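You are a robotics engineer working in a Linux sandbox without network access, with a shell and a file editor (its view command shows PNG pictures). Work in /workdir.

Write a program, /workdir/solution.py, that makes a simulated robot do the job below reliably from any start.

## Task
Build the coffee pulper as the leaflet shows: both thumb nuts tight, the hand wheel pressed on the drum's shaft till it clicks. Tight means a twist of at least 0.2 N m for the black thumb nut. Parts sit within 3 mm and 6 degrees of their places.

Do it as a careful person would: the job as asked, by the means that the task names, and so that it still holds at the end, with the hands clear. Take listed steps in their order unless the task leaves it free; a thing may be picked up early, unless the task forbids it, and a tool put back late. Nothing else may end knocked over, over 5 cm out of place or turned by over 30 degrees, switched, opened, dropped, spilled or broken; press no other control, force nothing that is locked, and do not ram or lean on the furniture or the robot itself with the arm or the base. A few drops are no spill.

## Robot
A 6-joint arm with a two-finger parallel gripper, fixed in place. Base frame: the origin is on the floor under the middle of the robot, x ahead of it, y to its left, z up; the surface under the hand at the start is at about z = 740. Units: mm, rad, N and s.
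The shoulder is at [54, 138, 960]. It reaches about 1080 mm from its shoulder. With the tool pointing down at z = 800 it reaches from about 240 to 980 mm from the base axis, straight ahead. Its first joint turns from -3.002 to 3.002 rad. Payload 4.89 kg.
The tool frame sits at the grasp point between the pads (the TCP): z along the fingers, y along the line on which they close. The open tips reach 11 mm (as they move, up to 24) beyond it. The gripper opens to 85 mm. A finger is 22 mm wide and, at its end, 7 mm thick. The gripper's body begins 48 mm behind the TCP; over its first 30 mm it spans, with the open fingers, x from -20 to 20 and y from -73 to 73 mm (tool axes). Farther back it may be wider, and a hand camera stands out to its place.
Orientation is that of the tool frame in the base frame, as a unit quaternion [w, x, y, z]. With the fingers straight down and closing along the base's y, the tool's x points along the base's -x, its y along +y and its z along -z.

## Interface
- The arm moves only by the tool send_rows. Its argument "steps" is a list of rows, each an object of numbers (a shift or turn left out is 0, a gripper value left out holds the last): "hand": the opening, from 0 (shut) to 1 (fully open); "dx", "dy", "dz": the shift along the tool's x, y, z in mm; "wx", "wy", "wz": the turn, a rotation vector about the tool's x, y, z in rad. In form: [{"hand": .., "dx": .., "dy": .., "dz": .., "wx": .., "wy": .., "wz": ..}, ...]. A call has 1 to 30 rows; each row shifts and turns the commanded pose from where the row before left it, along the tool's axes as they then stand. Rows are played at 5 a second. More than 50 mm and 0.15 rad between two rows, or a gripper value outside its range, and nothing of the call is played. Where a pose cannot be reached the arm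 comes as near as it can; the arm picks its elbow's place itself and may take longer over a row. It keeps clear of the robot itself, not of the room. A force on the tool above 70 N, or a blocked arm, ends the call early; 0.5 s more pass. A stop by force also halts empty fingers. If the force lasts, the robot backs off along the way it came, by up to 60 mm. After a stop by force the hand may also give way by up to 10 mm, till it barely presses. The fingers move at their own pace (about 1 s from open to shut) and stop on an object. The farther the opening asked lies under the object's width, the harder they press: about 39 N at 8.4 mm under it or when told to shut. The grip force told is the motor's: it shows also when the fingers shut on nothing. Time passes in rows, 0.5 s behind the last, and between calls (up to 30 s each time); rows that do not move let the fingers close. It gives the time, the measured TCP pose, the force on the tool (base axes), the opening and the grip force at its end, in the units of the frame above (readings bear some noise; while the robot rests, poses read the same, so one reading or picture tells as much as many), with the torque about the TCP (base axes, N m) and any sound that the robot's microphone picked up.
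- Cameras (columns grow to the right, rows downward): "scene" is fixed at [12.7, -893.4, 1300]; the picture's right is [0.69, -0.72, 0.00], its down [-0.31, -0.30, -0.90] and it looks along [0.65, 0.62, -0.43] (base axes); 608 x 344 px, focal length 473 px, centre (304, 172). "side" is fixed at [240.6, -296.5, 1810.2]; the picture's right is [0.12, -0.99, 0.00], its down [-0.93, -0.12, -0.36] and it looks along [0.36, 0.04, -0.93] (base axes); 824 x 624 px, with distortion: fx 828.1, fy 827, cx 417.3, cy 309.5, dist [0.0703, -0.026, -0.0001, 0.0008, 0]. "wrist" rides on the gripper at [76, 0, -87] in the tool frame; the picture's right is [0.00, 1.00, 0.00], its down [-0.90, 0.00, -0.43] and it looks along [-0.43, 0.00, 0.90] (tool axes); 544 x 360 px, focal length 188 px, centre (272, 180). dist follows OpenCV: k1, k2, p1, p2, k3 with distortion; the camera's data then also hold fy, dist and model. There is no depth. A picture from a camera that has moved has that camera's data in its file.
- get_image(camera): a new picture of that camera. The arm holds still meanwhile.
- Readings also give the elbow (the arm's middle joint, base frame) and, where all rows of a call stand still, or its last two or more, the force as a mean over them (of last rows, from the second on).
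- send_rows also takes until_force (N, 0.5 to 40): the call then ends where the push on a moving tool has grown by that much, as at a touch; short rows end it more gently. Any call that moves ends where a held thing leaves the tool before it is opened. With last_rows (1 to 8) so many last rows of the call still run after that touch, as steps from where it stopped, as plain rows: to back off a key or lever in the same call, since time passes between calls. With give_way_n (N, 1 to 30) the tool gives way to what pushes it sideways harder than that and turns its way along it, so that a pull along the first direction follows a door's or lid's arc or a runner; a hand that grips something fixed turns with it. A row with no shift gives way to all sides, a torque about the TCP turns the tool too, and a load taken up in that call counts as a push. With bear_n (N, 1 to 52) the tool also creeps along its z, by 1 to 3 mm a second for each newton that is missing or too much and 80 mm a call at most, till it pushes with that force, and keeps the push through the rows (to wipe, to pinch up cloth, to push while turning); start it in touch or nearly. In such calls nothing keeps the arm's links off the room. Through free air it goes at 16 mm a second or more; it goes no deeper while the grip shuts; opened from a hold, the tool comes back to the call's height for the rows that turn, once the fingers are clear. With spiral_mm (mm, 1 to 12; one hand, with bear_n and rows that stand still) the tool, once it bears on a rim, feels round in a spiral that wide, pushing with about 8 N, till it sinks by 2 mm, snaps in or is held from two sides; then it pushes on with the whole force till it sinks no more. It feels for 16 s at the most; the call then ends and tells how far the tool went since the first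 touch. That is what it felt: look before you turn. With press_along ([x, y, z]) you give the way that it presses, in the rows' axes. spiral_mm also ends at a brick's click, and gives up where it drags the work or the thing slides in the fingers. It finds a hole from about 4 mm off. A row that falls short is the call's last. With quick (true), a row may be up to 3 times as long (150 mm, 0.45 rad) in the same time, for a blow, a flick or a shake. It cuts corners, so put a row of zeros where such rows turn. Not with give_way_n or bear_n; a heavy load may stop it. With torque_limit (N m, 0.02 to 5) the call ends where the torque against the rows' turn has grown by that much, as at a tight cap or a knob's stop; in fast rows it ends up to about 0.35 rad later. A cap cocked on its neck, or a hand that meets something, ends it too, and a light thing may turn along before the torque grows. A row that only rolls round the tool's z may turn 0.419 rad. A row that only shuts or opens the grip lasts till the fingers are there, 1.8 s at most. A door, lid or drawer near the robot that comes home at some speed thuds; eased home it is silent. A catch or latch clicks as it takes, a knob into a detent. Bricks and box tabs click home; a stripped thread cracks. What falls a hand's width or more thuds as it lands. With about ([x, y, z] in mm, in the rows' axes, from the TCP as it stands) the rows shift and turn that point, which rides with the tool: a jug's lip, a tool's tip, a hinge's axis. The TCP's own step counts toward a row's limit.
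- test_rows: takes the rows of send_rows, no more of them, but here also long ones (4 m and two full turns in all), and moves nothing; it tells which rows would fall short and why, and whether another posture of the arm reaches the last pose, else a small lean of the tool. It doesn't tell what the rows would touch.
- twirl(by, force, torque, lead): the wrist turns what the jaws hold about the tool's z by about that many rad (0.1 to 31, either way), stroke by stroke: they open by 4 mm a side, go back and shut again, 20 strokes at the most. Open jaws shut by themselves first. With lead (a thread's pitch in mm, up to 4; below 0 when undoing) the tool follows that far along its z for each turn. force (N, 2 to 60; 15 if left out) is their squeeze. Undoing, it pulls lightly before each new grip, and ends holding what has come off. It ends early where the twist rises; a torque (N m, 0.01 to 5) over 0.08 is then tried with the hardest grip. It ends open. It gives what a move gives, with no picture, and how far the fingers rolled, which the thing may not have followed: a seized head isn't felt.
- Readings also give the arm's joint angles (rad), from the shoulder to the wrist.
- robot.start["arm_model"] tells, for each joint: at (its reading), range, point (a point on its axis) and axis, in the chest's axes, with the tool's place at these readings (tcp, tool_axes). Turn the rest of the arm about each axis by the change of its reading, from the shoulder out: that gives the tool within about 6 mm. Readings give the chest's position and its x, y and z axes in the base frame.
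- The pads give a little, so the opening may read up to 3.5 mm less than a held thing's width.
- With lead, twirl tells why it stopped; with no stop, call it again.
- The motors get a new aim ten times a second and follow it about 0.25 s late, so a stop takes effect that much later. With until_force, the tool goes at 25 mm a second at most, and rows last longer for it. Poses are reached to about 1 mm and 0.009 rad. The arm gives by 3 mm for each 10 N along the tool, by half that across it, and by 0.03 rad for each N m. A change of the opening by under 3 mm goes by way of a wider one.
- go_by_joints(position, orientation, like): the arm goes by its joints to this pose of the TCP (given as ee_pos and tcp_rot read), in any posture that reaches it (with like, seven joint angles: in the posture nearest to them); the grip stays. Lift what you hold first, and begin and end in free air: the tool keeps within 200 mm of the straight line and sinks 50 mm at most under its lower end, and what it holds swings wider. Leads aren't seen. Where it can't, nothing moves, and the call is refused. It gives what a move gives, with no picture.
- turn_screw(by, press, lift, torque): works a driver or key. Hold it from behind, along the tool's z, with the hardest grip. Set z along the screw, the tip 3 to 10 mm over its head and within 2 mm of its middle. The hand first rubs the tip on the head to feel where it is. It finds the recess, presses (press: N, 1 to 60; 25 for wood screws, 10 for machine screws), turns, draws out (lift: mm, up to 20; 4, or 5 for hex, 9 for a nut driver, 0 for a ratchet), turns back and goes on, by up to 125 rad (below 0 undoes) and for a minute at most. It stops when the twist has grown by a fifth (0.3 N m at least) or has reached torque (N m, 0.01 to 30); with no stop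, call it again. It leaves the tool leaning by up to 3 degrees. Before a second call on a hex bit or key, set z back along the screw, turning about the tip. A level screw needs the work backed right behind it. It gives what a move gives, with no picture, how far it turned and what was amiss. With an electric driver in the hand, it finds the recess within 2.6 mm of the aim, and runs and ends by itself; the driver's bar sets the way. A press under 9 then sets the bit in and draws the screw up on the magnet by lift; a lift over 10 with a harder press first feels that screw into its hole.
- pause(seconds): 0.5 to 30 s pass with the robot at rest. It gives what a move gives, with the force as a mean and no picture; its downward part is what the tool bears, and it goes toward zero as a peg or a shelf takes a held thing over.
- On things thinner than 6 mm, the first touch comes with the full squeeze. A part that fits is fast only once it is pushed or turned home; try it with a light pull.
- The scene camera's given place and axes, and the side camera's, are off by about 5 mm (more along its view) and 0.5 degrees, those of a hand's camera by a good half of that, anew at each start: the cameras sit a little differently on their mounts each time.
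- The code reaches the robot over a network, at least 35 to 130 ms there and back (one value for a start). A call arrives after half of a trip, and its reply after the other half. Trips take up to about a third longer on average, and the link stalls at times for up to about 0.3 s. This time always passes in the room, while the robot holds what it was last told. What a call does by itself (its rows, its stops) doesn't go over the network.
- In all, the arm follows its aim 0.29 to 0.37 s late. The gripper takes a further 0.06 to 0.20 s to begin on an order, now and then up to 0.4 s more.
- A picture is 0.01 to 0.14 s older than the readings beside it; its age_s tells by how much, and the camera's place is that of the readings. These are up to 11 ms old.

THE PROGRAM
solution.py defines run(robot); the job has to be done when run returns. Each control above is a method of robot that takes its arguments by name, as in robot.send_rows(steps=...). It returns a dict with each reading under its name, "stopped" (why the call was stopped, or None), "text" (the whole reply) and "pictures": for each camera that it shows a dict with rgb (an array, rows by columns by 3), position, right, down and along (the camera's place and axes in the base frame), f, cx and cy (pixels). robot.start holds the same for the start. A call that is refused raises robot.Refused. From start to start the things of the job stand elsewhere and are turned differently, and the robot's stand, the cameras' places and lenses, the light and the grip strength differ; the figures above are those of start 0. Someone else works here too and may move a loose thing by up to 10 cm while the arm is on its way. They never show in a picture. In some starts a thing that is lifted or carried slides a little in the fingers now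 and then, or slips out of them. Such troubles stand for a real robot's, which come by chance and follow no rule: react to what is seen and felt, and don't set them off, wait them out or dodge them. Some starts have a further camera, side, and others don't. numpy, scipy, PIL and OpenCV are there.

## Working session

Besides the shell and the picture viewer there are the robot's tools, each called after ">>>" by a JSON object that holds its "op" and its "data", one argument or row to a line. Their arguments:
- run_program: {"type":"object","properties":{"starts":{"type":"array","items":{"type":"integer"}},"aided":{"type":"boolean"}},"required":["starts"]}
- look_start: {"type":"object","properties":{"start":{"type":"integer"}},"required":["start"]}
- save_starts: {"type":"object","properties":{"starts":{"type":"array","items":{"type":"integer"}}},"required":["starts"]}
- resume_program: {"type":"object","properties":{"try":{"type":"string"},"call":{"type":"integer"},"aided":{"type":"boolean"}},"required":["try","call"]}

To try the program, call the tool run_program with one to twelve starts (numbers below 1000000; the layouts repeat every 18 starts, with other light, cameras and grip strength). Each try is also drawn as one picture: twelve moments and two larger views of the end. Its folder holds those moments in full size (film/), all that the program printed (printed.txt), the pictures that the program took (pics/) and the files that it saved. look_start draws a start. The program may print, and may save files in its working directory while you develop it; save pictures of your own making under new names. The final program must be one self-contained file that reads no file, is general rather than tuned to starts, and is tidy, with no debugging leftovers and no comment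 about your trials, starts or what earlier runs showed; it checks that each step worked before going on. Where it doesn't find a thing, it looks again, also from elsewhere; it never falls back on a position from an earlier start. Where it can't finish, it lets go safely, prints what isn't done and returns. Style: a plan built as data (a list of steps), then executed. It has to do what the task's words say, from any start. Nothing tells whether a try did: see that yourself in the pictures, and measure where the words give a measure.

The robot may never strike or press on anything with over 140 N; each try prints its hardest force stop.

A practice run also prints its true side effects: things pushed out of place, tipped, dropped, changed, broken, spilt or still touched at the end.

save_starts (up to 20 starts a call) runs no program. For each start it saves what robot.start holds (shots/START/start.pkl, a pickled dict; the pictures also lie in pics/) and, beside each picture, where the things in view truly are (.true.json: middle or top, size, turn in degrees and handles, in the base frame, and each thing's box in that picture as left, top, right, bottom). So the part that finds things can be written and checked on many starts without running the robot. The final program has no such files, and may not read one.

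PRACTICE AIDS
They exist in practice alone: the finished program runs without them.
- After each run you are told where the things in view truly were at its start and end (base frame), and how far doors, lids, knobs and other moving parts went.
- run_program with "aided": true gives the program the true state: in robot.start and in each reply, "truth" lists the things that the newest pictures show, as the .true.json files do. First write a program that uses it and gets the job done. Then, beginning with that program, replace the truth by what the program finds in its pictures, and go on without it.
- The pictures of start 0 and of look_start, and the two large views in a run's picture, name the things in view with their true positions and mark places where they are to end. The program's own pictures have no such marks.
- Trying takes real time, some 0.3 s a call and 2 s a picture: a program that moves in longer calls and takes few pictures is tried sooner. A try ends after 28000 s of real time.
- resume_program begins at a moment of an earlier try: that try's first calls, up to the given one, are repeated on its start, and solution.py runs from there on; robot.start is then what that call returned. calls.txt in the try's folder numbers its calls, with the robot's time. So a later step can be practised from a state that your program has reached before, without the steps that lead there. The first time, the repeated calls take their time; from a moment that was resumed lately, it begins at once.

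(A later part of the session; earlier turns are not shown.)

```bash
cd /workdir && cat src/c_vision.py
```

```text
# ---------------------------------------------------------------- pictures

GAMMA = 1.5


def sample(image, uv, how=cv2.INTER_LINEAR):
    return cv2.remap(image, uv.astype(np.float32), None, how)


def log_colours(rgb):
    """log(red / green), log(blue / green) and log brightness (against the picture's median) of each pixel."""
    r, g, b = cv2.split(np.log(cv2.GaussianBlur(rgb.astype(np.float32), (0, 0), 0.7) + 8))
    light = (r + g + b) / 3
    return cv2.merge([r - g, b - g, light - np.median(light[:len(light) * 2 // 3:3, ::3])])


class Picture:
    """A picture of the hand's camera, with the gripper masked out, and with it a held thing if one is given."""

    def __init__(self, data, tool, width, mount, held=None):
        self.rgb = np.ascontiguousarray(data["rgb"], np.uint8)
        axes = Rotation.from_matrix(np.stack([data["right"], data["down"], data["along"]], 1)).as_matrix()
        self.camera = pose(data["position"], axes)
        self.f, self.centre = data["f"], np.array([data["cx"], data["cy"]]) - 0.5
        self.size = np.array(self.rgb.shape[1::-1])
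        hand = np.zeros(self.rgb.shape[:2], np.uint8)
        bodies = [(piece, tool) for piece in gripper(round(min(width, FULL_OPEN))).pieces[:-3]]
        for piece, T in bodies + ([(piece, held.pose) for piece in held.kind.shape.pieces] if held else []):
            cv2.fillConvexPoly(hand, self.silhouette(piece, inv(self.camera @ mount) @ T), 1)
        self.free = 1 - cv2.dilate(hand, np.ones((9, 9), np.uint8))
        self.free[:3] = self.free[-3:] = self.free[:, :3] = self.free[:, -3:] = 0

    def silhouette(self, piece, M):
        return cv2.convexHull(self.project(apply(M, piece.corners)).round().astype(np.int32))

    def unexplained(self, things, mount):
        """The open part of the picture without the things. Of a low piece, on which parts may lie, only the rim counts."""
        free = self.free.copy()
        for thing in things:
            M = inv(self.camera @ mount) @ thing.pose
            for piece in thing.kind.shape.pieces:
                if apply(M, piece.corners)[:, 2].min() > 5:
                    hull = self.silhouette(piece, M)
                    cv2.polylines(free, [hull], True, 0, 4)
                    if apply(thing.pose, piece.corners)[:, 2].max() > BOARD_Z + 0.5:
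                        cv2.fillConvexPoly(free, hull, 0)
        return free

    def project(self, Q):
        return Q[..., :2] / np.maximum(Q[..., 2:], 1) * self.f + self.centre

    def shows(self, Q):
        """Whether points (in the camera's frame) fall on the open part of the picture."""
        u, v = np.clip(self.project(Q).round(), 0, self.size - 1).astype(int).T
        return (self.free[v, u] > 0) & (Q[:, 2] > 20)

    @cached_property
    def slopes(self):
        """The change of each colour along the columns and along the rows."""
        light = cv2.GaussianBlur((self.rgb.astype(np.float32) / 255) ** GAMMA, (0, 0), 0.6)
        gain = 255 / 32 / GAMMA * (cv2.GaussianBlur(light, (0, 0), 1.5) + 0.005) ** (1 / GAMMA - 1)
        return cv2.Scharr(light, -1, 1, 0) * gain, cv2.Scharr(light, -1, 0, 1) * gain

    @cached_property
    def colours(self):
        return log_colours(self.rgb)

    def find_edges(self, Q, along, reach):
        """For points on edges (in the camera's frame): the normals in the picture, how far along them the likeliest
        edge lies (pixels), and how clear it is (0 to 1)."""
        uv, normals = self.project(Q), unit(along[:, :2] - Q[:, :2] / Q[:, 2:] * along[:, 2:])[:, ::-1] * (-1, 1)
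        steps = np.arange(-2 * reach - 1, 2 * reach + 1.01, 0.5)
        du, dv = (sample(slope, uv[:, None] + steps[:, None] * normals[:, None], cv2.INTER_CUBIC) for slope in self.slopes)
        nu, nv = normals.T.astype(np.float32)[:, :, None, None]
        athwart, lengthwise = np.linalg.norm(du * nu + dv * nv, axis=2), np.linalg.norm(dv * nu - du * nv, axis=2)
        a, b, c = athwart[:, :-2], athwart[:, 1:-1], athwart[:, 2:]
        offsets = steps[1:-1] + 0.25 * (a - c) / np.minimum(a - 2 * b + c, -1e-6)
        strength = np.maximum(b - 1.5 * lengthwise[:, 1:-1], 0) ** 2
        strength = strength / (strength + 25) * ((b >= a) & (b > c))
        best = np.arange(len(uv)), (strength * np.exp(-0.5 * (offsets / reach) ** 2)).argmax(1)
        return normals, np.where(strength[best] > 0, offsets[best], 0), strength[best]


@dataclass(eq=False)
class Thing:
    kind: Kind
    pose: np.ndarray
    score: float = 0.0
    points: int = 0

    @property
    def middle(self):
        return apply(self.pose, self.kind.shape.middle)


# How far a fit may stray from its first guess: three shifts (mm), then three turns (degrees).
LOOSE = (10, 10, 5, 8, 8, 15)
LEVEL = (10, 10, 0.01, 0.01, 0.01, 15)
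NUDGED = (1, 1, 0.01, 0.01, 0.01, 1)
SEATED = (0.7, 0.7, 0.5, 0.7, 0.7, 1)
HELD = (0.7, 0.4, 0.4, 0.3, 1, 0.3)
TURNED = (0.7, 0.4, 0.4, 0.3, 3, 0.3)
SLID = (0.4, 0.4, 3, 0.5, 3, 0.5)
MOUNT = (3, 3, 3, 0.3, 0.3, 0.3)
LIKELY, SURE = 0.25, 0.45


def stiffness(spread):
    return 1 / np.array([*spread[:3], *np.radians(spread[3:])]) ** 2


class Vision:
    """Finds things in pictures. mount is the camera's true pose in its given one."""

    def __init__(self):
        self.mount = np.eye(4)
        self.wood = np.array([0.13, -0.24, 0])

    def balance(self, pictures):
        """Takes the colour of the table's wood from the pictures."""
        colours = np.vstack([p.colours[p.free > 0][::11] for p in pictures])
        self.wood[:2] = np.median(colours[(np.abs(colours - (0.25, -0.41, 0)) < (0.2, 0.29, 1)).all(1), :2], axis=0)

    def tinted(self, colours, tint):
        """How well colours agree with a tint, from 0 to 1."""
        return np.exp(-0.5 * np.square((colours - np.float32(self.wood + tint[0])) / np.float32(tint[1])).sum(-1))

    def seen_edges(self, thing, picture, others):
        """The points and directions of a thing's edges that the picture can show, in the thing's frame."""
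        camera = picture.camera @ self.mount
        eye = camera[:3, 3]
        points, along = thing.kind.shape.outline(apply(inv(thing.pose), eye))
        keep = picture.shows(apply(inv(camera) @ thing.pose, points))
        keep &= np.linalg.norm(np.cross(unit(apply(thing.pose, points) - eye), along @ thing.pose[:3, :3].T), axis=1) > 0.25
        for other in others:
            apart = np.linalg.norm(np.cross(other.middle - eye, unit(thing.middle - eye)))
            if keep.any() and apart < thing.kind.shape.radius + other.kind.shape.radius:
                M = inv(other.pose)
                keep[keep] = ~other.kind.shape.hides(apply(M @ thing.pose, points[keep] + 0.6 * thing.pose[2, :3]), apply(M, eye))
        return points[keep], along[keep]

    def fit(self, thing, pictures, others=(), spread=LOOSE, reaches=(4, 3, 2, 1.5, 1), pivot=None, marks=None, calibrate=False):
        """The thing moved so that its edges lie on those of the pictures. Its score is the share that is borne out.

        spread counts along the axes of the pivot, by default the base's axes at the thing's middle.
        marks are edges to use in place of the shape's.
        """
        pivot = pose(thing.middle) if pivot is None else pivot
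        prior = np.concatenate([stiffness(spread), stiffness(MOUNT) * (3 if calibrate else 1e9)])
        state = np.concatenate([np.zeros(6), self.mount[:3, 3], rotvec(self.mount)]) if calibrate else np.zeros(12)
        found = Thing(thing.kind, thing.pose)
        for count, reach in enumerate(reaches):
            if count % 3 == 0:
                seen = [(picture, *(marks or self.seen_edges(found, picture, others))) for picture in pictures]
            H, b, borne = np.diag(prior), -prior * state, 0.0
            for picture, points, along in seen:
                if len(points) == 0:
                    continue
                camera = picture.camera @ self.mount
                M = inv(camera) @ found.pose
                Q = apply(M, points)
                normals, offsets, strength = picture.find_edges(Q, along @ M[:3, :3].T, reach)
                slope = np.hstack([normals, -(normals * Q[:, :2]).sum(1, keepdims=True) / Q[:, 2:]]) * picture.f / Q[:, 2:]
                N = inv(pivot) @ camera
                pull = slope @ N[:3, :3].T
                J = np.hstack([pull, np.cross(apply(N, Q) - state[:3], pull), -slope, -np.cross(Q, slope)])
                weight = strength / (1 + (offsets / (0.4 * reach)) ** 2)
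                H, b = H + J.T @ (J * weight[:, None]), b + J.T @ (weight * offsets)
                borne += strength @ np.exp(-0.5 * (offsets / 0.7) ** 2)
            state += np.linalg.solve(H, b)
            found.pose = pivot @ pose(state[:3]) @ spin(state[3:6]) @ inv(pivot) @ thing.pose
            found.points = sum(len(points) for _, points, _ in seen)
            found.score = borne / (found.points + 15)
            if calibrate:
                self.mount = pose(state[6:9]) @ spin(state[9:])
        return found

    def tint_share(self, thing, pictures, others):
        """How well the pictures show the thing's colour where its body would be."""
        shares = []
        for picture in pictures:
            camera = picture.camera @ self.mount
            points = apply(thing.pose, thing.kind.shape.core)
            points = points[picture.shows(apply(inv(camera), points))]
            for other in others:
                M = inv(other.pose)
                points = points[~other.kind.shape.hides(apply(M, points), apply(M, camera[:3, 3]))]
            if len(points):
                uv = picture.project(apply(inv(camera), points))
                shares += list(self.tinted(sample(picture.colours, uv[None])[0], thing.kind.tint))
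        return sum(shares) / (len(shares) + 10)

    def judge(self, thing, pictures, others, spread, reaches=(5, 4, 3, 2, 1.5, 1)):
        """Fits a thing, and scores it by its edges and its colour."""
        found = self.fit(thing, pictures, others, spread, reaches)
        found.score *= min(1.0, self.tint_share(found, pictures, others) / 0.4)
        return found

    def resolve(self, thing, pictures, others):
        """The best of a thing's poses near a guess. A look-alike or a leaning pose has to fit clearly better."""
        options = []
        for index, like in enumerate((np.eye(4), *thing.kind.likes)):
            guess, handicap = Thing(thing.kind, thing.pose @ like), 0.02 * (index > 0)
            options += [(self.judge(levelled(guess, z), pictures, others, LEVEL), handicap) for z in floors(thing.kind)]
            if thing.kind.pinches:
                options.append((self.judge(guess, pictures, others, LOOSE), handicap + 0.08))
        return max(options, key=lambda option: option[0].score - option[1])[0]

    def marks(self, part, pads, picture):
        """The clear edges of a held part just where a picture shows them, in the part's frame."""
        found, eye = self.fit(part, [picture], (), HELD, (3, 2, 1.5, 1), pads), inv(picture.camera @ self.mount)
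        points, along = self.seen_edges(found, picture, ())
        if len(points) == 0:
            return points, along
        Q = apply(eye @ found.pose, points)
        normals, offsets, strength = picture.find_edges(Q, along @ (eye @ found.pose)[:3, :3].T, 1.5)
        Q[:, :2] += normals * offsets[:, None] * Q[:, 2:] / picture.f
        return apply(inv(eye @ part.pose), Q)[strength > 0.5], along[strength > 0.5]

    def slid(self, part, pads, picture, marks):
        """The pose of a part that has clearly slid or turned between the pads, else None. Sliding down is likeliest."""
        pivot, options = pads @ spin(math.atan2(-pads[2, 0], -pads[2, 2]) * Y), []
        for x, z, angle in itertools.product((0, 3, -3), (0, 4, 8) if marks else (0,), (0, 8, -8)):
            guess = Thing(part.kind, pivot @ shift(x, 0, z) @ turn(Y, angle) @ inv(pivot) @ part.pose)
            found = self.fit(guess, [picture], (), SLID if marks else TURNED, (4, 3, 2, 1.5, 1, 1), pivot, marks)
            slide = inv(pivot) @ found.pose @ inv(part.pose) @ pivot
            off, angle = gap(slide, np.eye(4))
            options.append((found.score - 0.015 * abs(slide[0, 3]) - 0.004 * (off + angle), off > 1.5 or angle > 3, found.pose))
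        merit, far, T = max(options, key=lambda option: option[0])
        return T if far and merit > self.fit(part, [picture], (), HELD, (2, 1.5, 1), pads, marks).score + 0.1 else None

    def polish(self, thing, pictures, others):
        """The best level fit that is reached by steps from a thing's pose."""
        for _ in range(3):
            guesses = (Thing(thing.kind, pose(step) @ thing.pose) for step in circle(0, Z, 12, 6)[0])
            best = max((self.judge(guess, pictures, others, LEVEL) for guess in guesses), key=lambda t: t.score)
            if best.score < thing.score + 0.02:
                break
            thing = best
        return thing

    def locate(self, kind, pictures, others, around, half):
        """The best match for a kind within a square of the table; rare rests are tried if the usual one fails."""
        fits = []
        for rests in filter(None, (kind.rests[:1], kind.rests[1:])):
            guesses = self.search(kind, pictures, others, around, half, rests)
            guesses = [guess for guess in guesses if guess.score >= guesses[0].score - 0.15]
            judged = sorted((self.judge(guess, pictures, others, LEVEL) for guess in guesses), key=lambda t: -t.score)
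            fits += [self.resolve(self.polish(thing, pictures, others), pictures, others) for thing in judged[:2]]
            if max(thing.score for thing in fits) > SURE:
                break
        return max(fits, key=lambda t: t.score)

    def search(self, kind, pictures, others, around, half, rests, count=14):
        """The likeliest poses of a kind at rest within a square of the table, best first."""
        cell = float(np.clip(kind.shape.radius / 20, 2, 8))
        margin = math.ceil(kind.shape.radius / cell) + 6
        size = 2 * math.ceil(half / cell)
        view = Overhead(self, pictures, others, kind.tint, np.subtract(around[:2], (size / 2 + margin) * cell), cell, size + 2 * margin)
        guesses = [shift(z=z) @ turn(Z, yaw) @ rest for rest in rests for yaw in distinct_yaws(kind, rest) for z in floors(kind)]
        best, which = np.full((size, size), -1.0, np.float32), np.zeros((size, size), int)
        for index, guess in enumerate(guesses):
            score = view.match(kind, guess, margin)
            which[score > best] = index
            best = np.maximum(best, score)
        found = []
        for rank in range(count):
            row, column = np.unravel_index(best.argmax(), best.shape)
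            at = view.corner + (np.array([column, row]) + margin) * cell
            found.append(Thing(kind, shift(*at) @ guesses[which[row, column]], best[row, column]))
            cv2.circle(best, (int(column), int(row)), 5 if rank < 3 else 12, -1.0, -1)
        return found


def floors(kind):
    return (TABLE_Z, BOARD_Z) if kind.pinches else (TABLE_Z,)


def levelled(thing, z):
    """The thing in its nearest rest, on a floor at this height."""
    rest = max(thing.kind.rests, key=lambda rest: rest[2, :3] @ thing.pose[2, :3])
    down = thing.pose[:3, :3] @ -rest[2, :3]
    if thing.kind.round and abs(rest[2, 2]) < 0.1:
        down = -unit(Z - thing.pose[2, 2] * thing.pose[:3, 2])
    T = spin(unit(np.cross(down, -Z)) * math.radians(degrees_between(down, -Z)), thing.middle) @ thing.pose
    return Thing(thing.kind, shift(z=z - apply(T, thing.kind.shape.corners)[:, 2].min()) @ T)


def distinct_yaws(kind, rest):
    """Headings that cover all looks of a kind at a rest."""
    if kind.round and abs(rest[2, 2]) > 0.9:
        return [0]
    half_turn = inv(rest) @ turn(Z, 180) @ rest
    return range(0, 180 if any(gap(half_turn, twin)[1] < 1 for twin in kind.twins) else 360, 3 if kind is LEAFLET else 6)


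class Overhead:
    """What several pictures agree on, the known things aside, as maps of level planes above the table."""

    def __init__(self, vision, pictures, known, tint, corner, cell, size):
        self.corner, self.cell, self.size = corner, cell, size
        self.layers, self.outlines, self.views = {}, {}, []
        for picture in pictures:
            camera = picture.camera @ vision.mount
            blur = 0.35 * cell * picture.f / (camera[2, 3] - TABLE_Z)
            image = cv2.merge([*cv2.split(picture.rgb.astype(np.float32)), vision.tinted(picture.colours, tint)])
            self.views.append((picture, camera, cv2.GaussianBlur(image, (0, 0), blur), picture.unexplained(known, vision.mount)))

    def cells(self, points):
        return ((points[:, :2] - self.corner) / self.cell).round().astype(int)

    def layer(self, z):
        """For the plane at a height: the evidence for an edge in each of eight directions, then for the tint."""
        level = round((z - TABLE_Z) / self.cell / 2)
        if level not in self.layers:
            z = TABLE_Z + level * self.cell * 2
            plane = np.array([[self.cell, 0, self.corner[0]], [0, self.cell, self.corner[1]], [0, 0, z], [0, 0, 1]])
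            total = np.zeros((4, self.size, self.size), np.float32)
            for picture, camera, *sources in self.views:
                lens = np.array([[picture.f, 0, picture.centre[0]], [0, picture.f, picture.centre[1]], [0, 0, 1]])
                flat, shown = (cv2.warpPerspective(source, lens @ (inv(camera) @ plane)[:3], (self.size,) * 2,
                                                   flags=cv2.INTER_LINEAR | cv2.WARP_INVERSE_MAP) for source in sources)
                grid = np.arange(self.size, dtype=np.float32)
                ahead = (inv(camera) @ plane)[2].astype(np.float32)
                shown = cv2.erode(shown, np.ones((3, 3))) * (ahead[0] * grid + ahead[1] * grid[:, None] + ahead[2] > 20)
                dx, dy = (cv2.Scharr(flat, -1, k, 1 - k, scale=1 / 32) for k in (1, 0))
                xx, yy, xy = (cv2.transform(a * b, np.float32([[1, 1, 1, 0]])) for a, b in ((dx, dx), (dy, dy), (dx, dy)))
                weight = shown / (xx + yy + 100)
                total += [(yy - xx) * weight, -2 * xy * weight, flat[..., 3] * shown, shown]
            cosine, sine, tint = total[:3] / (total[3] + 0.7)
            self.layers[level] = [cosine * math.cos(a) + sine * math.sin(a) for a in np.arange(8) * np.pi / 4] + [tint]
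        return self.layers[level]

    def match(self, kind, guess, margin):
        """A map of how well the kind would fit, were the guess shifted there."""
        shape, eye = kind.shape, apply(inv(guess), (0, 0, guess[2, 3] + 350))
        key = tuple(guess[2, :3].round(3))
        if key not in self.outlines:
            eyes = circle(eye, guess[2, :3], 130, 4)[0]
            lines = np.vstack([np.hstack(shape.outline(eye)) for eye in eyes])
            lines = lines[(np.abs(lines[:, 3:] @ guess[2, :3]) < 0.95) & (apply(guess, lines[:, :3])[:, 2] < TABLE_Z + 130)]
            self.outlines[key] = np.hsplit(np.random.default_rng(0).permutation(lines)[:140], 2)
        points, along = apply(guess, self.outlines[key][0]), self.outlines[key][1] @ guess[:3, :3].T
        directions = (np.arctan2(along[:, 1], along[:, 0]) * 8 / np.pi).round().astype(int) % 8
        corners, ways = apply(guess, shape.corners), circle(0, Z, 1, 16)[0]
        halo = corners[(corners @ ways.T).argmax(0)] + 4 * self.cell * ways
        halo[:, 2] = corners[:, 2].min()
        core = apply(guess, shape.core)
        core = core[core[:, 2] < TABLE_Z + 130][:30]
        size, score = self.size - 2 * margin, 0
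        for places, channels, weight in ((points, directions, 1), (core, [8] * len(core), 0.4), (halo, [8] * len(halo), -0.2)):
            total = np.zeros((size, size), np.float32)
            for (column, row), z, channel in zip((places[:, :2] / self.cell).round().astype(int) + margin, places[:, 2], channels):
                total += self.layer(z)[channel][row:row + size, column:column + size]
            score = score + total * (weight / len(places))
        return score
```

```bash
cd /workdir && cat src/d_arm.py src/e_plan.py
```

```text
# ---------------------------------------------------------------- the arm

DOWN = pose(axes=np.diag([-1.0, 1.0, -1.0]))
FULL_OPEN = 85.0
JOINT_MARGIN = 0.17


class Kinematics:
    """The arm with its elbow up: three parallel joints between a base joint and two wrist joints."""

    def __init__(self, start):
        model = start["arm_model"]
        p, axis = np.array(model["point"]), np.array(model["axis"])
        self.base = pose(start["chest position"], np.array(start["chest axes"]).T) @ pose(p[0])
        self.upper = np.linalg.norm(np.cross(p[3] - p[1], axis[1]))
        self.fore = np.linalg.norm(np.cross(p[4] - p[3], axis[1]))
        self.aside = (p[5] - p[0]) @ axis[1]
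        self.ahead = (p[5] - p[6]) @ axis[5]
        self.hand = (model["tcp"] - p[5]) @ axis[6]
        self.low, self.high = np.delete(model["range"], 2, axis=0).T
        self.low[4], self.high[4] = 0.15, math.pi - 0.15

    def joints(self, T, margin=0.0):
        """The joint angles for a tool pose, or for an array of them; NaN where it is out of reach."""
        T = inv(self.base) @ T @ shift(z=-self.hand) @ DOWN
        x, y, z = np.moveaxis(T[..., :3, 3], -1, 0)
        far = np.where(np.hypot(x, y) > self.aside + 120, np.hypot(x, y), np.nan)
        q1 = np.arctan2(y, x) - np.arcsin(self.aside / far)
        c, s = np.cos(q1)[..., None], np.sin(q1)[..., None]
        ahead, side = c * T[..., 0, :] + s * T[..., 1, :], c * T[..., 1, :] - s * T[..., 0, :]
        pitch = np.arctan2(ahead[..., 2], T[..., 2, 2])
        out, up = np.sqrt(far ** 2 - self.aside ** 2) - self.ahead * np.cos(pitch), z + self.ahead * np.sin(pitch)
        q3 = np.arccos(np.clip((out ** 2 + up ** 2 - self.upper ** 2 - self.fore ** 2) / (2 * self.upper * self.fore), -1, 1))
        q2 = np.arctan2(out, up) - np.arctan2(self.fore * np.sin(q3), self.upper + self.fore * np.cos(q3))
        q = np.stack([q1, q2, q3, q2 + q3 - pitch, np.arccos(np.clip(-side[..., 2], -1, 1)), -np.arctan2(side[..., 0], side[..., 1])], -1)
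        return np.where(((q > self.low + margin) & (q < self.high - margin)).all(-1, keepdims=True), q, np.nan)

    def reaches(self, T, margin=JOINT_MARGIN):
        return not np.isnan(self.joints(T, margin)).any()

    def chain(self, q):
        """The tool pose for joint angles, and the points: elbow, forearm's end, first and second wrist joint."""
        plane = self.base @ spin(q[0] * Z)
        elbow = self.upper * np.array([math.sin(q[1]), 0, math.cos(q[1])])
        end = elbow + self.fore * np.array([math.sin(q[1] + q[2]), 0, math.cos(q[1] + q[2])])
        first = plane @ pose(end + self.aside * Y) @ spin((q[1] + q[2] - q[3]) * Y)
        second = first @ shift(x=self.ahead) @ spin((math.pi / 2 - q[4]) * X) @ spin(-q[5] * Z)
        points = np.vstack([apply(plane, [elbow, end]), first[:3, 3], second[:3, 3]])
        return second @ DOWN @ shift(z=self.hand), points

    def sweep(self, A, B):
        """The poses after A on the way to B when all joints move evenly, one for each row."""
        qa, qb = self.joints(A), self.joints(B)
        count = 1
        while True:
            path = [A] + [self.chain(qa + s * (qb - qa))[0] for s in np.arange(1, count) / count] + [B]
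            over = max(np.max(np.divide(gap(a, b), (40, 7.5))) for a, b in zip(path, path[1:]))
            if over <= 1 and np.abs(qb - qa).max() < 0.2 * count:
                return path[1:]
            count = max(count + 1, math.ceil(count * over))


def blend(A, B, count):
    """Poses on the straight way from A to B, without A."""
    w = rotvec(inv(A) @ B)
    return [pose(A[:3, 3] + s * (B - A)[:3, 3], (A @ spin(s * w))[:3, :3]) for s in np.linspace(0, 1, count + 1)[1:]]


def straight(A, B, step):
    """The rows from A to B, none longer than a step."""
    far, angle = gap(A, B)
    return blend(A, B, max(math.ceil(far / step - 1e-6), math.ceil(angle / 7.5 - 1e-6), 0))


class Arm:
    """Moves the tool, and keeps the commanded pose (aim) beside the measured one (at)."""

    def __init__(self, robot):
        self.robot = robot
        self.kin = Kinematics(robot.start)
        self.opening = FULL_OPEN
        self.heard = ""
        self.read(robot.start)
        self.aim = self.at

    def read(self, reply):
        w, x, y, z = reply["tcp_rot"]
        self.reply = reply
        self.heard += str(reply.get("heard") or "")
        self.at = pose(reply["ee_pos"], Rotation.from_quat([x, y, z, w]).as_matrix())
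        self.force = np.array(reply["force"])
        self.width = reply["grip_width"]

    def follow(self, path, **options):
        """Plays a list of poses as rows. Returns why the arm stopped, or None."""
        for first in range(0, len(path), 30):
            rows = []
            for T in path[first:first + 30]:
                step = inv(self.aim) @ T
                values = [*step[:3, 3], *rotvec(step), self.opening / FULL_OPEN]
                rows.append(dict(zip(("dx", "dy", "dz", "wx", "wy", "wz", "hand"), map(float, values))))
                self.aim = T
            self.read(self.robot.send_rows(steps=rows, **options))
            if self.reply["stopped"] or "bear_n" in options:
                self.aim = self.at
            if self.reply["stopped"]:
                return self.reply["stopped"]
        return None

    def line(self, stops, step, **options):
        """Moves straight from stop to stop, by rows of a length."""
        return self.follow([T for A, B in zip([self.aim, *stops], stops) for T in straight(A, B, step)], **options)

    def twirl(self, **options):
        self.read(self.robot.twirl(**options))
        self.aim, self.opening = self.at, self.width
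        return self.reply["stopped"]

    def grip(self, opening):
        self.opening = float(np.clip(opening, 0, FULL_OPEN))
        return self.follow([self.aim] * 2)

    def settle(self, T, point=(0, 0, 0)):
        """Corrects the aim till a point of the tool really is where the pose T has it."""
        for count in range(7):
            miss = apply(T, point) - apply(self.at, point)
            if np.linalg.norm(miss * (1, 1, 0.7)) < 0.35 + 0.07 * count:
                break
            self.follow([pose(0.7 * miss) @ self.aim] * 2)


# ---------------------------------------------------------------- planning

LINK_RADIUS = 52.0
CRUISE_ROOM = 20.0
OVERLAP = 2.5
BACK = 45.0
LIFT = ((0, 0, 30),)
PICK_SPARE, RELEASE_SPARE = 10, 6


class Mishap(Exception):
    """Something did not go as planned; the step may be tried again."""


def opening_for(width, spare):
    return round(min(width + spare, FULL_OPEN))


@dataclass(eq=False)
class Grasp:
    """The tool's pose in a part's frame."""
    kind: Kind
    tool: np.ndarray
    width: float
    cost: float = 0.0

    @cached_property
    def fits(self):
        """Whether the gripper gets to this hold without touching the part elsewhere."""
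        stations = [(2, 0, 0.5)] + [(PICK_SPARE, back, 1.5) for back in (0, 15, 30, BACK)]
        return all(clearance(gripper(opening_for(self.width, spare)), self.tool @ shift(z=-back), self.kind.shape, np.eye(4), 2) > least
                   for spare, back, least in stations)

    def part_at(self, tool):
        return Thing(self.kind, tool @ inv(self.tool))


@lru_cache(maxsize=None)
def all_grasps(kind):
    grasps = []
    for pinch in kind.pinches:
        for lean, bite, slide, flip in itertools.product(pinch.leans, pinch.bites, pinch.slides, (1, -1)):
            c, s = math.cos(math.radians(lean)), math.sin(math.radians(lean))
            approach, closing = c * pinch.approach + s * np.cross(pinch.closing, pinch.approach), flip * pinch.closing
            edge = 1 / max(abs(s) / max(pinch.patch[0], 3), abs(c) / max(pinch.patch[1], 3))
            axes = np.stack([np.cross(closing, approach), closing, approach], 1)
            tool = pose(pinch.centre, axes) @ shift(slide, 0, bite - edge - tip_reach(pinch.width))
            cost = pinch.cost + max((10 - bite) / 4, (bite - 12) / 10, 0) + abs(slide) / 15 + 0.5 * abs(s)
            grasps.append(Grasp(kind, tool, pinch.width, cost))
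    return grasps


class Bench:
    """The things on the table, the tool poses at which a grasp has missed, and the ways that the arm can take."""

    def __init__(self, kin):
        self.kin = kin
        self.things = []
        self.misses = []
        self.cruise_floor = TABLE_Z + 265

    def others(self, thing):
        return [other for other in self.things if other is not thing]

    def room(self, T, width, things, held=None, floor=TABLE_Z, limit=CRUISE_ROOM):
        """How far the arm, the gripper and a held part keep from the things and the floor; negative out of reach."""
        q = self.kin.joints(T)
        if np.isnan(q).any():
            return -math.inf
        knots = np.vstack([self.kin.chain(q)[1], apply(T, (0, 0, -200))])
        links = np.linspace(knots[:-1], knots[1:], 8).reshape(-1, 3)
        bodies = [(gripper(round(width)), T)] + ([(held.kind.shape, T @ inv(held.tool))] if held else [])
        room = min(limit, links[:, 2].min() - LINK_RADIUS - TABLE_Z, *(apply(U, shape.corners)[:, 2].min() - floor for shape, U in bodies))
        for thing in things:
            if room > -OVERLAP:
                other, far = thing.kind.shape, room + thing.kind.berth
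                room = min(other.least_depth(apply(inv(thing.pose), links), LINK_RADIUS + far) - LINK_RADIUS,
                           *(clearance(shape, U, other, thing.pose, far) for shape, U in bodies)) - thing.kind.berth
        return room

    def climb(self, T, z, slant=0):
        """T and the rows that lift it to a height, drawn in toward the robot where the arm would have to stretch."""
        inward, rows = unit((self.kin.base - T)[:3, 3] * (1, 1, 0)), [T]
        while rows[-1][2, 3] < z - 0.1:
            rise = min(z - rows[-1][2, 3], 25) * (Z + slant * (len(rows) < 4))
            ways = (pose(step * inward + rise) @ rows[-1] for step in (0, 5, 10, 15))
            rows.append(next((U for U in ways if self.kin.joints(U)[2] > 0.2), None))
            if rows[-1] is None:
                return rows[:-1]
        return rows

    def route(self, A, B, width, held):
        """The rows of the lowest clear way from A to B: up, across and down. Up and down slant where they must."""
        def clear(rows, least, floor):
            halves = (T for a, b in zip(rows, rows[1:]) for T in blend(a, b, 2))
            return all(self.room(T, width, self.things, held, floor, least + 1) > least for T in halves)

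        def way_up(T, z, least, slants):
            least = min(self.room(T, width, self.things, held) - 1.5, least)
            return next((rows for slant in slants for rows in [self.climb(T, z, slant)] if clear(rows, least, TABLE_Z)), None)

        aslant = [*circle(0, Z, 0.4, 8)[0], *circle(0, Z, 1, 8)[0]]
        for least, slants in ((10, [0]), (10, [0] + aslant), (3, [0] + aslant)) if self.kin.reaches(np.array([A, B]), 0) else ():
            for rise in (0, 25, 50, 80, 120, 170, 230, 300):
                up, down = (way_up(T, min(A[2, 3], B[2, 3]) + rise, least, slants) for T in (A, B))
                if not up or not down:
                    break
                over = [up[-1]] + self.kin.sweep(up[-1], down[-1])
                if clear(over, CRUISE_ROOM - 1, self.cruise_floor):
                    return up[1:] + over + down[::-1]
        raise Mishap("there is no clear way for the arm")

    def bearing(self, point):
        return heading(point - self.kin.base[:3, 3])

    def viewpoint(self, target, width, held, distance, side=0.0, behind=0.12, yaw=0.0, lean=0.0):
        """A clear tool pose that shows a point from about a distance, the camera standing aside and behind by shares of it."""
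        choices = itertools.product((0, 20, 35, 50), (0, 40, 80, 140, 220), (0, 30, -30, 60, -60))
        for more_lean, farther, more_yaw in sorted(choices, key=lambda c: c[0] / 20 + c[1] / 60 + abs(c[2]) / 30):
            far = distance + farther
            T = pose(target) @ turn(Z, self.bearing(target) + yaw + more_yaw) @ turn(Y, -lean - more_lean) @ DOWN
            T = T @ shift(behind * far - 76, side * far, 87 - far)
            if self.kin.reaches(T) and self.room(T, width, self.things, held, self.cruise_floor) >= CRUISE_ROOM:
                return T
        raise Mishap("there is no place to look from")


class Site:
    """A pose at which a part is taken up or set down, and the offsets by which it comes there.

    It keeps the cost of each grasp at each twin of the pose. Collisions are worked out only for those that look best.
    A site that is not strict gives up the margins that a plan keeps for surprises.
    """

    def __init__(self, bench, part, T, way=LIFT, spare=PICK_SPARE, grasps=None, strict=True):
        self.bench, self.part, self.pose, self.way, self.spare, self.strict = bench, part, T, np.array(way, float), spare, strict
        self.least, self.margin = (1.5, JOINT_MARGIN) if strict else (-OVERLAP, JOINT_MARGIN / 2)
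        self.grasps = grasps or all_grasps(part.kind)
        self.poses = T @ np.array(part.kind.twins)
        tools = self.poses[:, None] @ np.array([grasp.tool for grasp in self.grasps])
        q, lean = bench.kin.joints(tools, self.margin), np.degrees(np.arccos(np.clip(-tools[..., 2, 2], -1, 1)))
        costs = (lean / 50) ** 2 + 0.08 * q[..., 5] ** 2 + (0.3 / q[..., 2]) ** 2 + [grasp.cost / 2 for grasp in self.grasps]
        for miss in bench.misses:
            M = inv(miss) @ tools
            costs += 2 * ((np.linalg.norm(M[..., :3, 3], axis=-1) < 10) & (np.abs(M[..., 1, 1]) > 0.93) & (M[..., 2, 2] > 0.93))
        body_height = tools[..., 2, 3] - 100 * tools[..., 2, 2]
        self.costs = np.where((lean < 105) & (body_height > TABLE_Z + 39) & ~np.isnan(costs), costs, np.inf)
        self.checked = np.zeros(costs.shape, bool)

    def check(self, twin, index):
        grasp = self.grasps[index]
        T, wide = self.poses[twin] @ grasp.tool, opening_for(grasp.width, self.spare)
        stations = [(T, wide, 0), (T, grasp.width, 0), (T @ shift(z=-BACK), wide, 3), (T @ shift(z=-BACK / 2), wide, 0),
                    *((pose(offset) @ T, grasp.width, 0) for offset in (*self.way, self.way[-1] / 2))]
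        elbow = self.bench.kin.joints(np.array([U for U, _, _ in stations]), self.margin)[:, 2].min()
        room = 12.0 if elbow > 0 and (not self.strict or grasp.fits) else -math.inf
        for U, width, extra in stations:
            if room > self.least:
                room = self.bench.room(U, width, self.bench.others(self.part), limit=room + extra) - extra
        self.costs[twin, index] += 4 / max(room, 1) - 1 / 3 + (0.2 / elbow) ** 2 if room > self.least else np.inf
        self.checked[twin, index] = True


@dataclass
class Move:
    grasp: Grasp
    start: np.ndarray
    end: np.ndarray
    source: Site
    target: Site
    cost: float


def link(source, target):
    """The cheapest way to carry a part from one site to another in one grasp, or None."""
    while True:
        totals = source.costs.min(0) + target.costs.min(0)
        index = totals.argmin()
        if np.isinf(totals[index]):
            return None
        twins = [site.costs[:, index].argmin() for site in (source, target)]
        unchecked = [(site, twin) for site, twin in zip((source, target), twins) if not site.checked[twin, index]]
        if not unchecked:
            return Move(source.grasps[index], source.poses[twins[0]], target.poses[twins[1]], source, target, totals[index])
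        site, twin = unchecked[-1]
        site.check(twin, index)


def first_move(source, goal, make_rests):
    """The first move toward the goal: straight there, or to a rest where the part can be taken anew; or None."""
    direct = link(source, goal)
    if direct and direct.cost < 10:
        return direct
    rests, onward = make_rests(), [(0.0, goal)]
    for _ in range(2):
        onward = [(cost + move.cost, rest) for rest in rests for cost, site in onward[:6] for move in [link(rest, site)] if move]
        onward.sort(key=lambda entry: entry[0])
        moves = [(cost + move.cost, move) for cost, rest in onward for move in [link(source, rest)] if move]
        if moves:
            cost, move = min(moves, key=lambda entry: entry[0])
            return direct if direct and direct.cost < cost + 2 else move
    return direct
```

```bash
cd /workdir && cat runs/01[5-7]*/log.txt | grep "\] inspect" | awk '{print $3, $5}' | sort | awk '{a[$1]=a[$1]" "$2} END{for(k in a) print k, a[k]}' | cut -c1-330; echo; cat runs/01[5-7]*/log.txt | grep " sits " | awk '{print $4}' | sort | tr '\n' ' ' | cut -c1-900; echo; grep -h "p14\] stock" runs/017*/log.txt; cat dev/load.py dev/t5.py dev/ed.py; grep -h -B3 -A3 "left the tool" runs/01[0-7]*/log.txt | grep -E "slipped" | sort | uniq -c
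```

```text
drum  0.51 0.52 0.53 0.53 0.54 0.55 0.55 0.55 0.56 0.56 0.56 0.57 0.57 0.58 0.58 0.58 0.58 0.58 0.59 0.59 0.59 0.59 0.59 0.59 0.59 0.60 0.61 0.61
cap  0.31 0.47 0.49 0.50 0.50 0.51 0.52 0.53 0.53 0.54 0.54 0.54 0.55 0.56 0.56 0.57 0.57 0.58 0.58 0.59 0.60 0.60 0.60 0.60 0.60 0.61 0.62 0.63 0.63 0.63 0.63 0.63 0.65 0.66 0.67 0.68 0.69 0.73
wheel  0.50 0.54 0.56 0.56 0.57 0.57 0.58 0.58 0.58 0.58 0.59 0.59 0.60 0.60 0.61 0.62 0.62 0.63 0.65 0.67
nut  0.36 0.43 0.43 0.44 0.45 0.47 0.47 0.49 0.49 0.49 0.50 0.51 0.51 0.51 0.52 0.52 0.52 0.53 0.54 0.54 0.54 0.54 0.55 0.55 0.56 0.57 0.57 0.57 0.59 0.60 0.61 0.61 0.63 0.65
hopper  0.46 0.49 0.50 0.52 0.52 0.53 0.53 0.54 0.54 0.54 0.56 0.57 0.57 0.57 0.57 0.57 0.57 0.58 0.60 0.60
chute  0.51 0.53 0.58 0.61 0.62 0.62 0.63 0.63 0.66 0.66 0.68 0.69 0.69 0.70 0.70 0.70 0.71 0.71 0.72 0.72 0.73
plate  0.59 0.59 0.62 0.63 0.64 0.64 0.64 0.65 0.65 0.66 0.66 0.66 0.69 0.70 0.70

0.34/0.38 0.40/0.41 0.40/0.42 0.40/0.43 0.44/0.66 0.45/0.44 0.46/0.44 0.46/0.47 0.46/0.49 0.47/0.47 0.47/0.47 0.47/0.47 0.47/0.48 0.47/0.50 0.48/0.49 0.48/0.49 0.48/0.49 0.48/0.51 0.49/0.49 0.50/0.48 0.50/0.50 0.51/0.50 0.51/0.51 0.51/0.51 0.51/0.52 0.51/0.55 0.52/0.50 0.52/0.52 0.52/0.53 0.52/0.54 0.53/0.52 0.53/0.52 0.53/0.52 0.53/0.54 0.53/0.55 0.53/0.55 0.54/0.53 0.54/0.54 0.54/0.54 0.54/0.55 0.54/0.55 0.54/0.56 0.54/0.56 0.54/0.56 0.54/0.56 0.54/0.56 0.54/0.57 0.54/0.58 0.55/0.55 0.55/0.56 0.55/0.57 0.55/0.59 0.56/0.56 0.56/0.57 0.56/0.58 0.56/0.58 0.56/0.60 0.56/0.60 0.57/0.56 0.57/0.56 0.57/0.57 0.57/0.58 0.58/0.49 0.58/0.56 0.58/0.58 0.58/0.58 0.58/0.59 0.58/0.59 0.58/0.60 0.58/0.60 0.58/0.60 0.58/0.60 0.58/0.60 0.58/0.60 0.58/0.60 0.58/0.61 0.58/0.62 0.58/0.63 0.59/0.58 0.59/0.59 0.59/0.59 0.59/0.59 0.59/0.59 0.59/0.60 0.59/0.61 0.60/0.60 0.60/0.60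 0.60/0.61 0.60/0.62 0.60/0.62 

[59|c36|p14] stock bo[614,235,744]0.77 bo[670,-305,744]0.59 dr[623,229,776]0.62 ho[736,-252,778]0.58 pl[710,232,785]0.62 wh[592,-183,776]0.65 ch[526,229,769]0.63 ca[842,-349,746]0.60 ca[527,-392,751]0.57 nu[618,-290,761]0.65 nu[699,-387,761]0.64 bare 73
[66|c40|p14] stock bo[741,498,744]0.70 bo[771,-55,744]0.54 dr[750,492,776]0.54 ho[852,84,777]0.47 pl[837,493,785]0.57 wh[705,0,776]0.61 ch[653,491,769]0.54 ca[948,-56,746]0.57 ca[597,-20,756]0.40 nu[818,-160,761]0.65 nu[1038,-114,752]0.43 bare 143
[63|c40|p14] stock bo[628,338,744]0.81 bo[670,-205,744]0.50 dr[637,333,776]0.60 ho[756,-139,778]0.49 pl[724,345,785]0.62 wh[599,-76,775]0.59 ch[541,321,769]0.58 ca[500,-190,756]0.48 ca[769,540,747]0.33 nu[587,-263,761]0.63 nu[653,-288,761]0.56 bare 93
[53|c32|p14] stock bo[777,-272,744]0.71 bo[400,-689,744]0.59 dr[779,-282,776]0.58 ho[484,-699,778]0.48 pl[847,-337,785]0.57 wh[379,-589,776]0.62 ch[705,-220,769]0.60 ca[314,-714,755]0.59 ca[485,-554,746]0.56 nu[235,-608,752]0.64 nu[445,-792,761]0.62 bare 148
[73|c52|p14] stock bo[156,840,744]0.70 bo[549,471,744]0.51 dr[167,842,776]0.57 ho[541,595,778]0.48 pl[224,908,785]0.55 wh[366,448,775]0.62 ch[101,770,769]0.56 ca[588,398,755]0.54 ca[69,1019,756]0.32 nu[565,492,761]0.64 nu[435,356,752]0.62 bare 110
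[50|c28|p14] stock bo[99,775,744]0.72 bo[510,433,744]0.41 dr[109,776,776]0.52 ho[521,520,778]0.43 pl[174,835,785]0.57 wh[427,427,775]0.60 ch[37,711,769]0.50 ca[634,432,755]0.42 ca[249,353,747]0.41 nu[670,586,752]0.62 nu[391,313,752]0.51 bare 71
[51|c28|p14] stock bo[672,198,744]0.76 bo[721,-354,744]0.54 dr[682,194,776]0.61 ho[808,-254,778]0.44 pl[768,212,785]0.59 wh[713,-417,776]0.58 ch[586,179,769]0.57 ca[573,-412,753]0.52 ca[559,-479,746]0.39 nu[644,-193,752]0.67 nu[556,-343,752]0.62 bare 120
[56|c34|p14] stock bo[443,647,744]0.68 bo[832,259,744]0.62 dr[455,650,776]0.61 ho[841,343,778]0.51 pl[515,713,785]0.65 wh[796,207,775]0.62 ch[387,581,769]0.62 ca[576,149,746]0.53 ca[574,244,746]0.50 nu[797,449,752]0.72 nu[744,478,752]0.72 bare 98
import sys,time,glob,pickle,json,os; sys.path.insert(0,'/workdir/dev'); from mont import mont
exec(''.join(open(f).read() for f in sorted(glob.glob('/workdir/src/*.py'))))
TRUTH={int(k):v for k,v in json.load(open('/workdir/dev/truth.json')).items()}
def pic(f,E=np.eye(4)):
    d=pickle.load(open(f,'rb')); return Picture(d['pic'],d['at'],d['width'],E)
def survey_pics(layout): return [pic(f) for f in sorted(glob.glob(f'/workdir/runs/01[12]_start{layout+18}/s?.pkl'))]

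KINDS=dict(frame=FRAME,drum=DRUM,cap=CAP,nut=NUT,plate=PLATE,chute=CHUTE,hopper=HOPPER,wheel=WHEEL,board=BOARD,leaflet=LEAFLET)
def true_thing(t):
    k=KINDS[t['name'].split()[-1]]; R=turn(Z,t['yaw']); c=np.array(t['centre'],float)
    if k is DRUM: R=R@turn(X,-90)
    if k is NUT: R=R@turn(X,t['tilt'])
    if k is BOARD: c[2]=744.5
    if k is LEAFLET: c[2]=872.5
    return Thing(k,pose(c)@R@pose(-k.shape.middle))
def draw(v,p,things,others=(),scale=2):
    im=cv2.resize(p.rgb,None,fx=scale,fy=scale,interpolation=cv2.INTER_CUBIC)
    for t in things:
        P,A=v.seen_edges(t,p,[o for o in list(things)+list(others) if o is not t])
        for uv in p.project(apply(inv(p.camera@v.mount)@t.pose,P)): cv2.circle(im,tuple(((uv+0.5)*scale*16-8).astype(int)),10,(0,255,0),-1,cv2.LINE_AA,4)
    return im
exec(open('/workdir/dev/v.py').read())
class R: pass
def job(run,n,start):
    rb=R(); rb.start=pickle.load(open(f'/workdir/shots/{start%18}/start.pkl','rb')); j=Job(rb)
    d=rec(run,n); j.vision,p,j.bench.things,g=setup(d); j.frame=[t for t in j.bench.things if t.kind is FRAME][0]; j.bench.cruise_floor=TABLE_Z+50
    j.bare=d.get('bare'); j.arm.aim=j.arm.at=d['at']
    for st in PLAN:
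        for t in j.bench.things:
            if t.kind is st.kind and j.distance_to_seat(t,st)<1: j.seated[st]=t
    return j
def say(c):
    if not c: return print(None)
    m=c[0]; print(f'cost {m.cost:.1f} w{m.grasp.width} g{m.grasp.cost:.1f} lean {degrees_between((m.start@m.grasp.tool)[:3,2],-Z):.0f}>{degrees_between((m.end@m.grasp.tool)[:3,2],-Z):.0f}',c[1],r(m.end[:3,3]),r(m.end[2,:3]))
def edit(path,*pairs):
    p='/workdir/src/'+path; s=open(p).read()
    for a,b in zip(pairs[::2],pairs[1::2]):
        if isinstance(a,tuple):
            i=s.index(a[0]); j=s.index(a[1],i) if a[1] else len(s); assert s.count(a[0])==1,a[0]; s=s[:i]+b+s[j:]
        else:
            assert s.count(a)==1,(s.count(a),a); s=s.replace(a,b)
    open(p,'w').write(s)
      3 ## the bean chute: it has slipped out of the fingers
      2 ## the hand wheel: it has slipped out of the fingers
      2 ## the hopper: it has slipped out of the fingers
      1 ## the left bearing cap: it has slipped out of the fingers
      1 ## the right bearing cap: it has slipped out of the fingers
```

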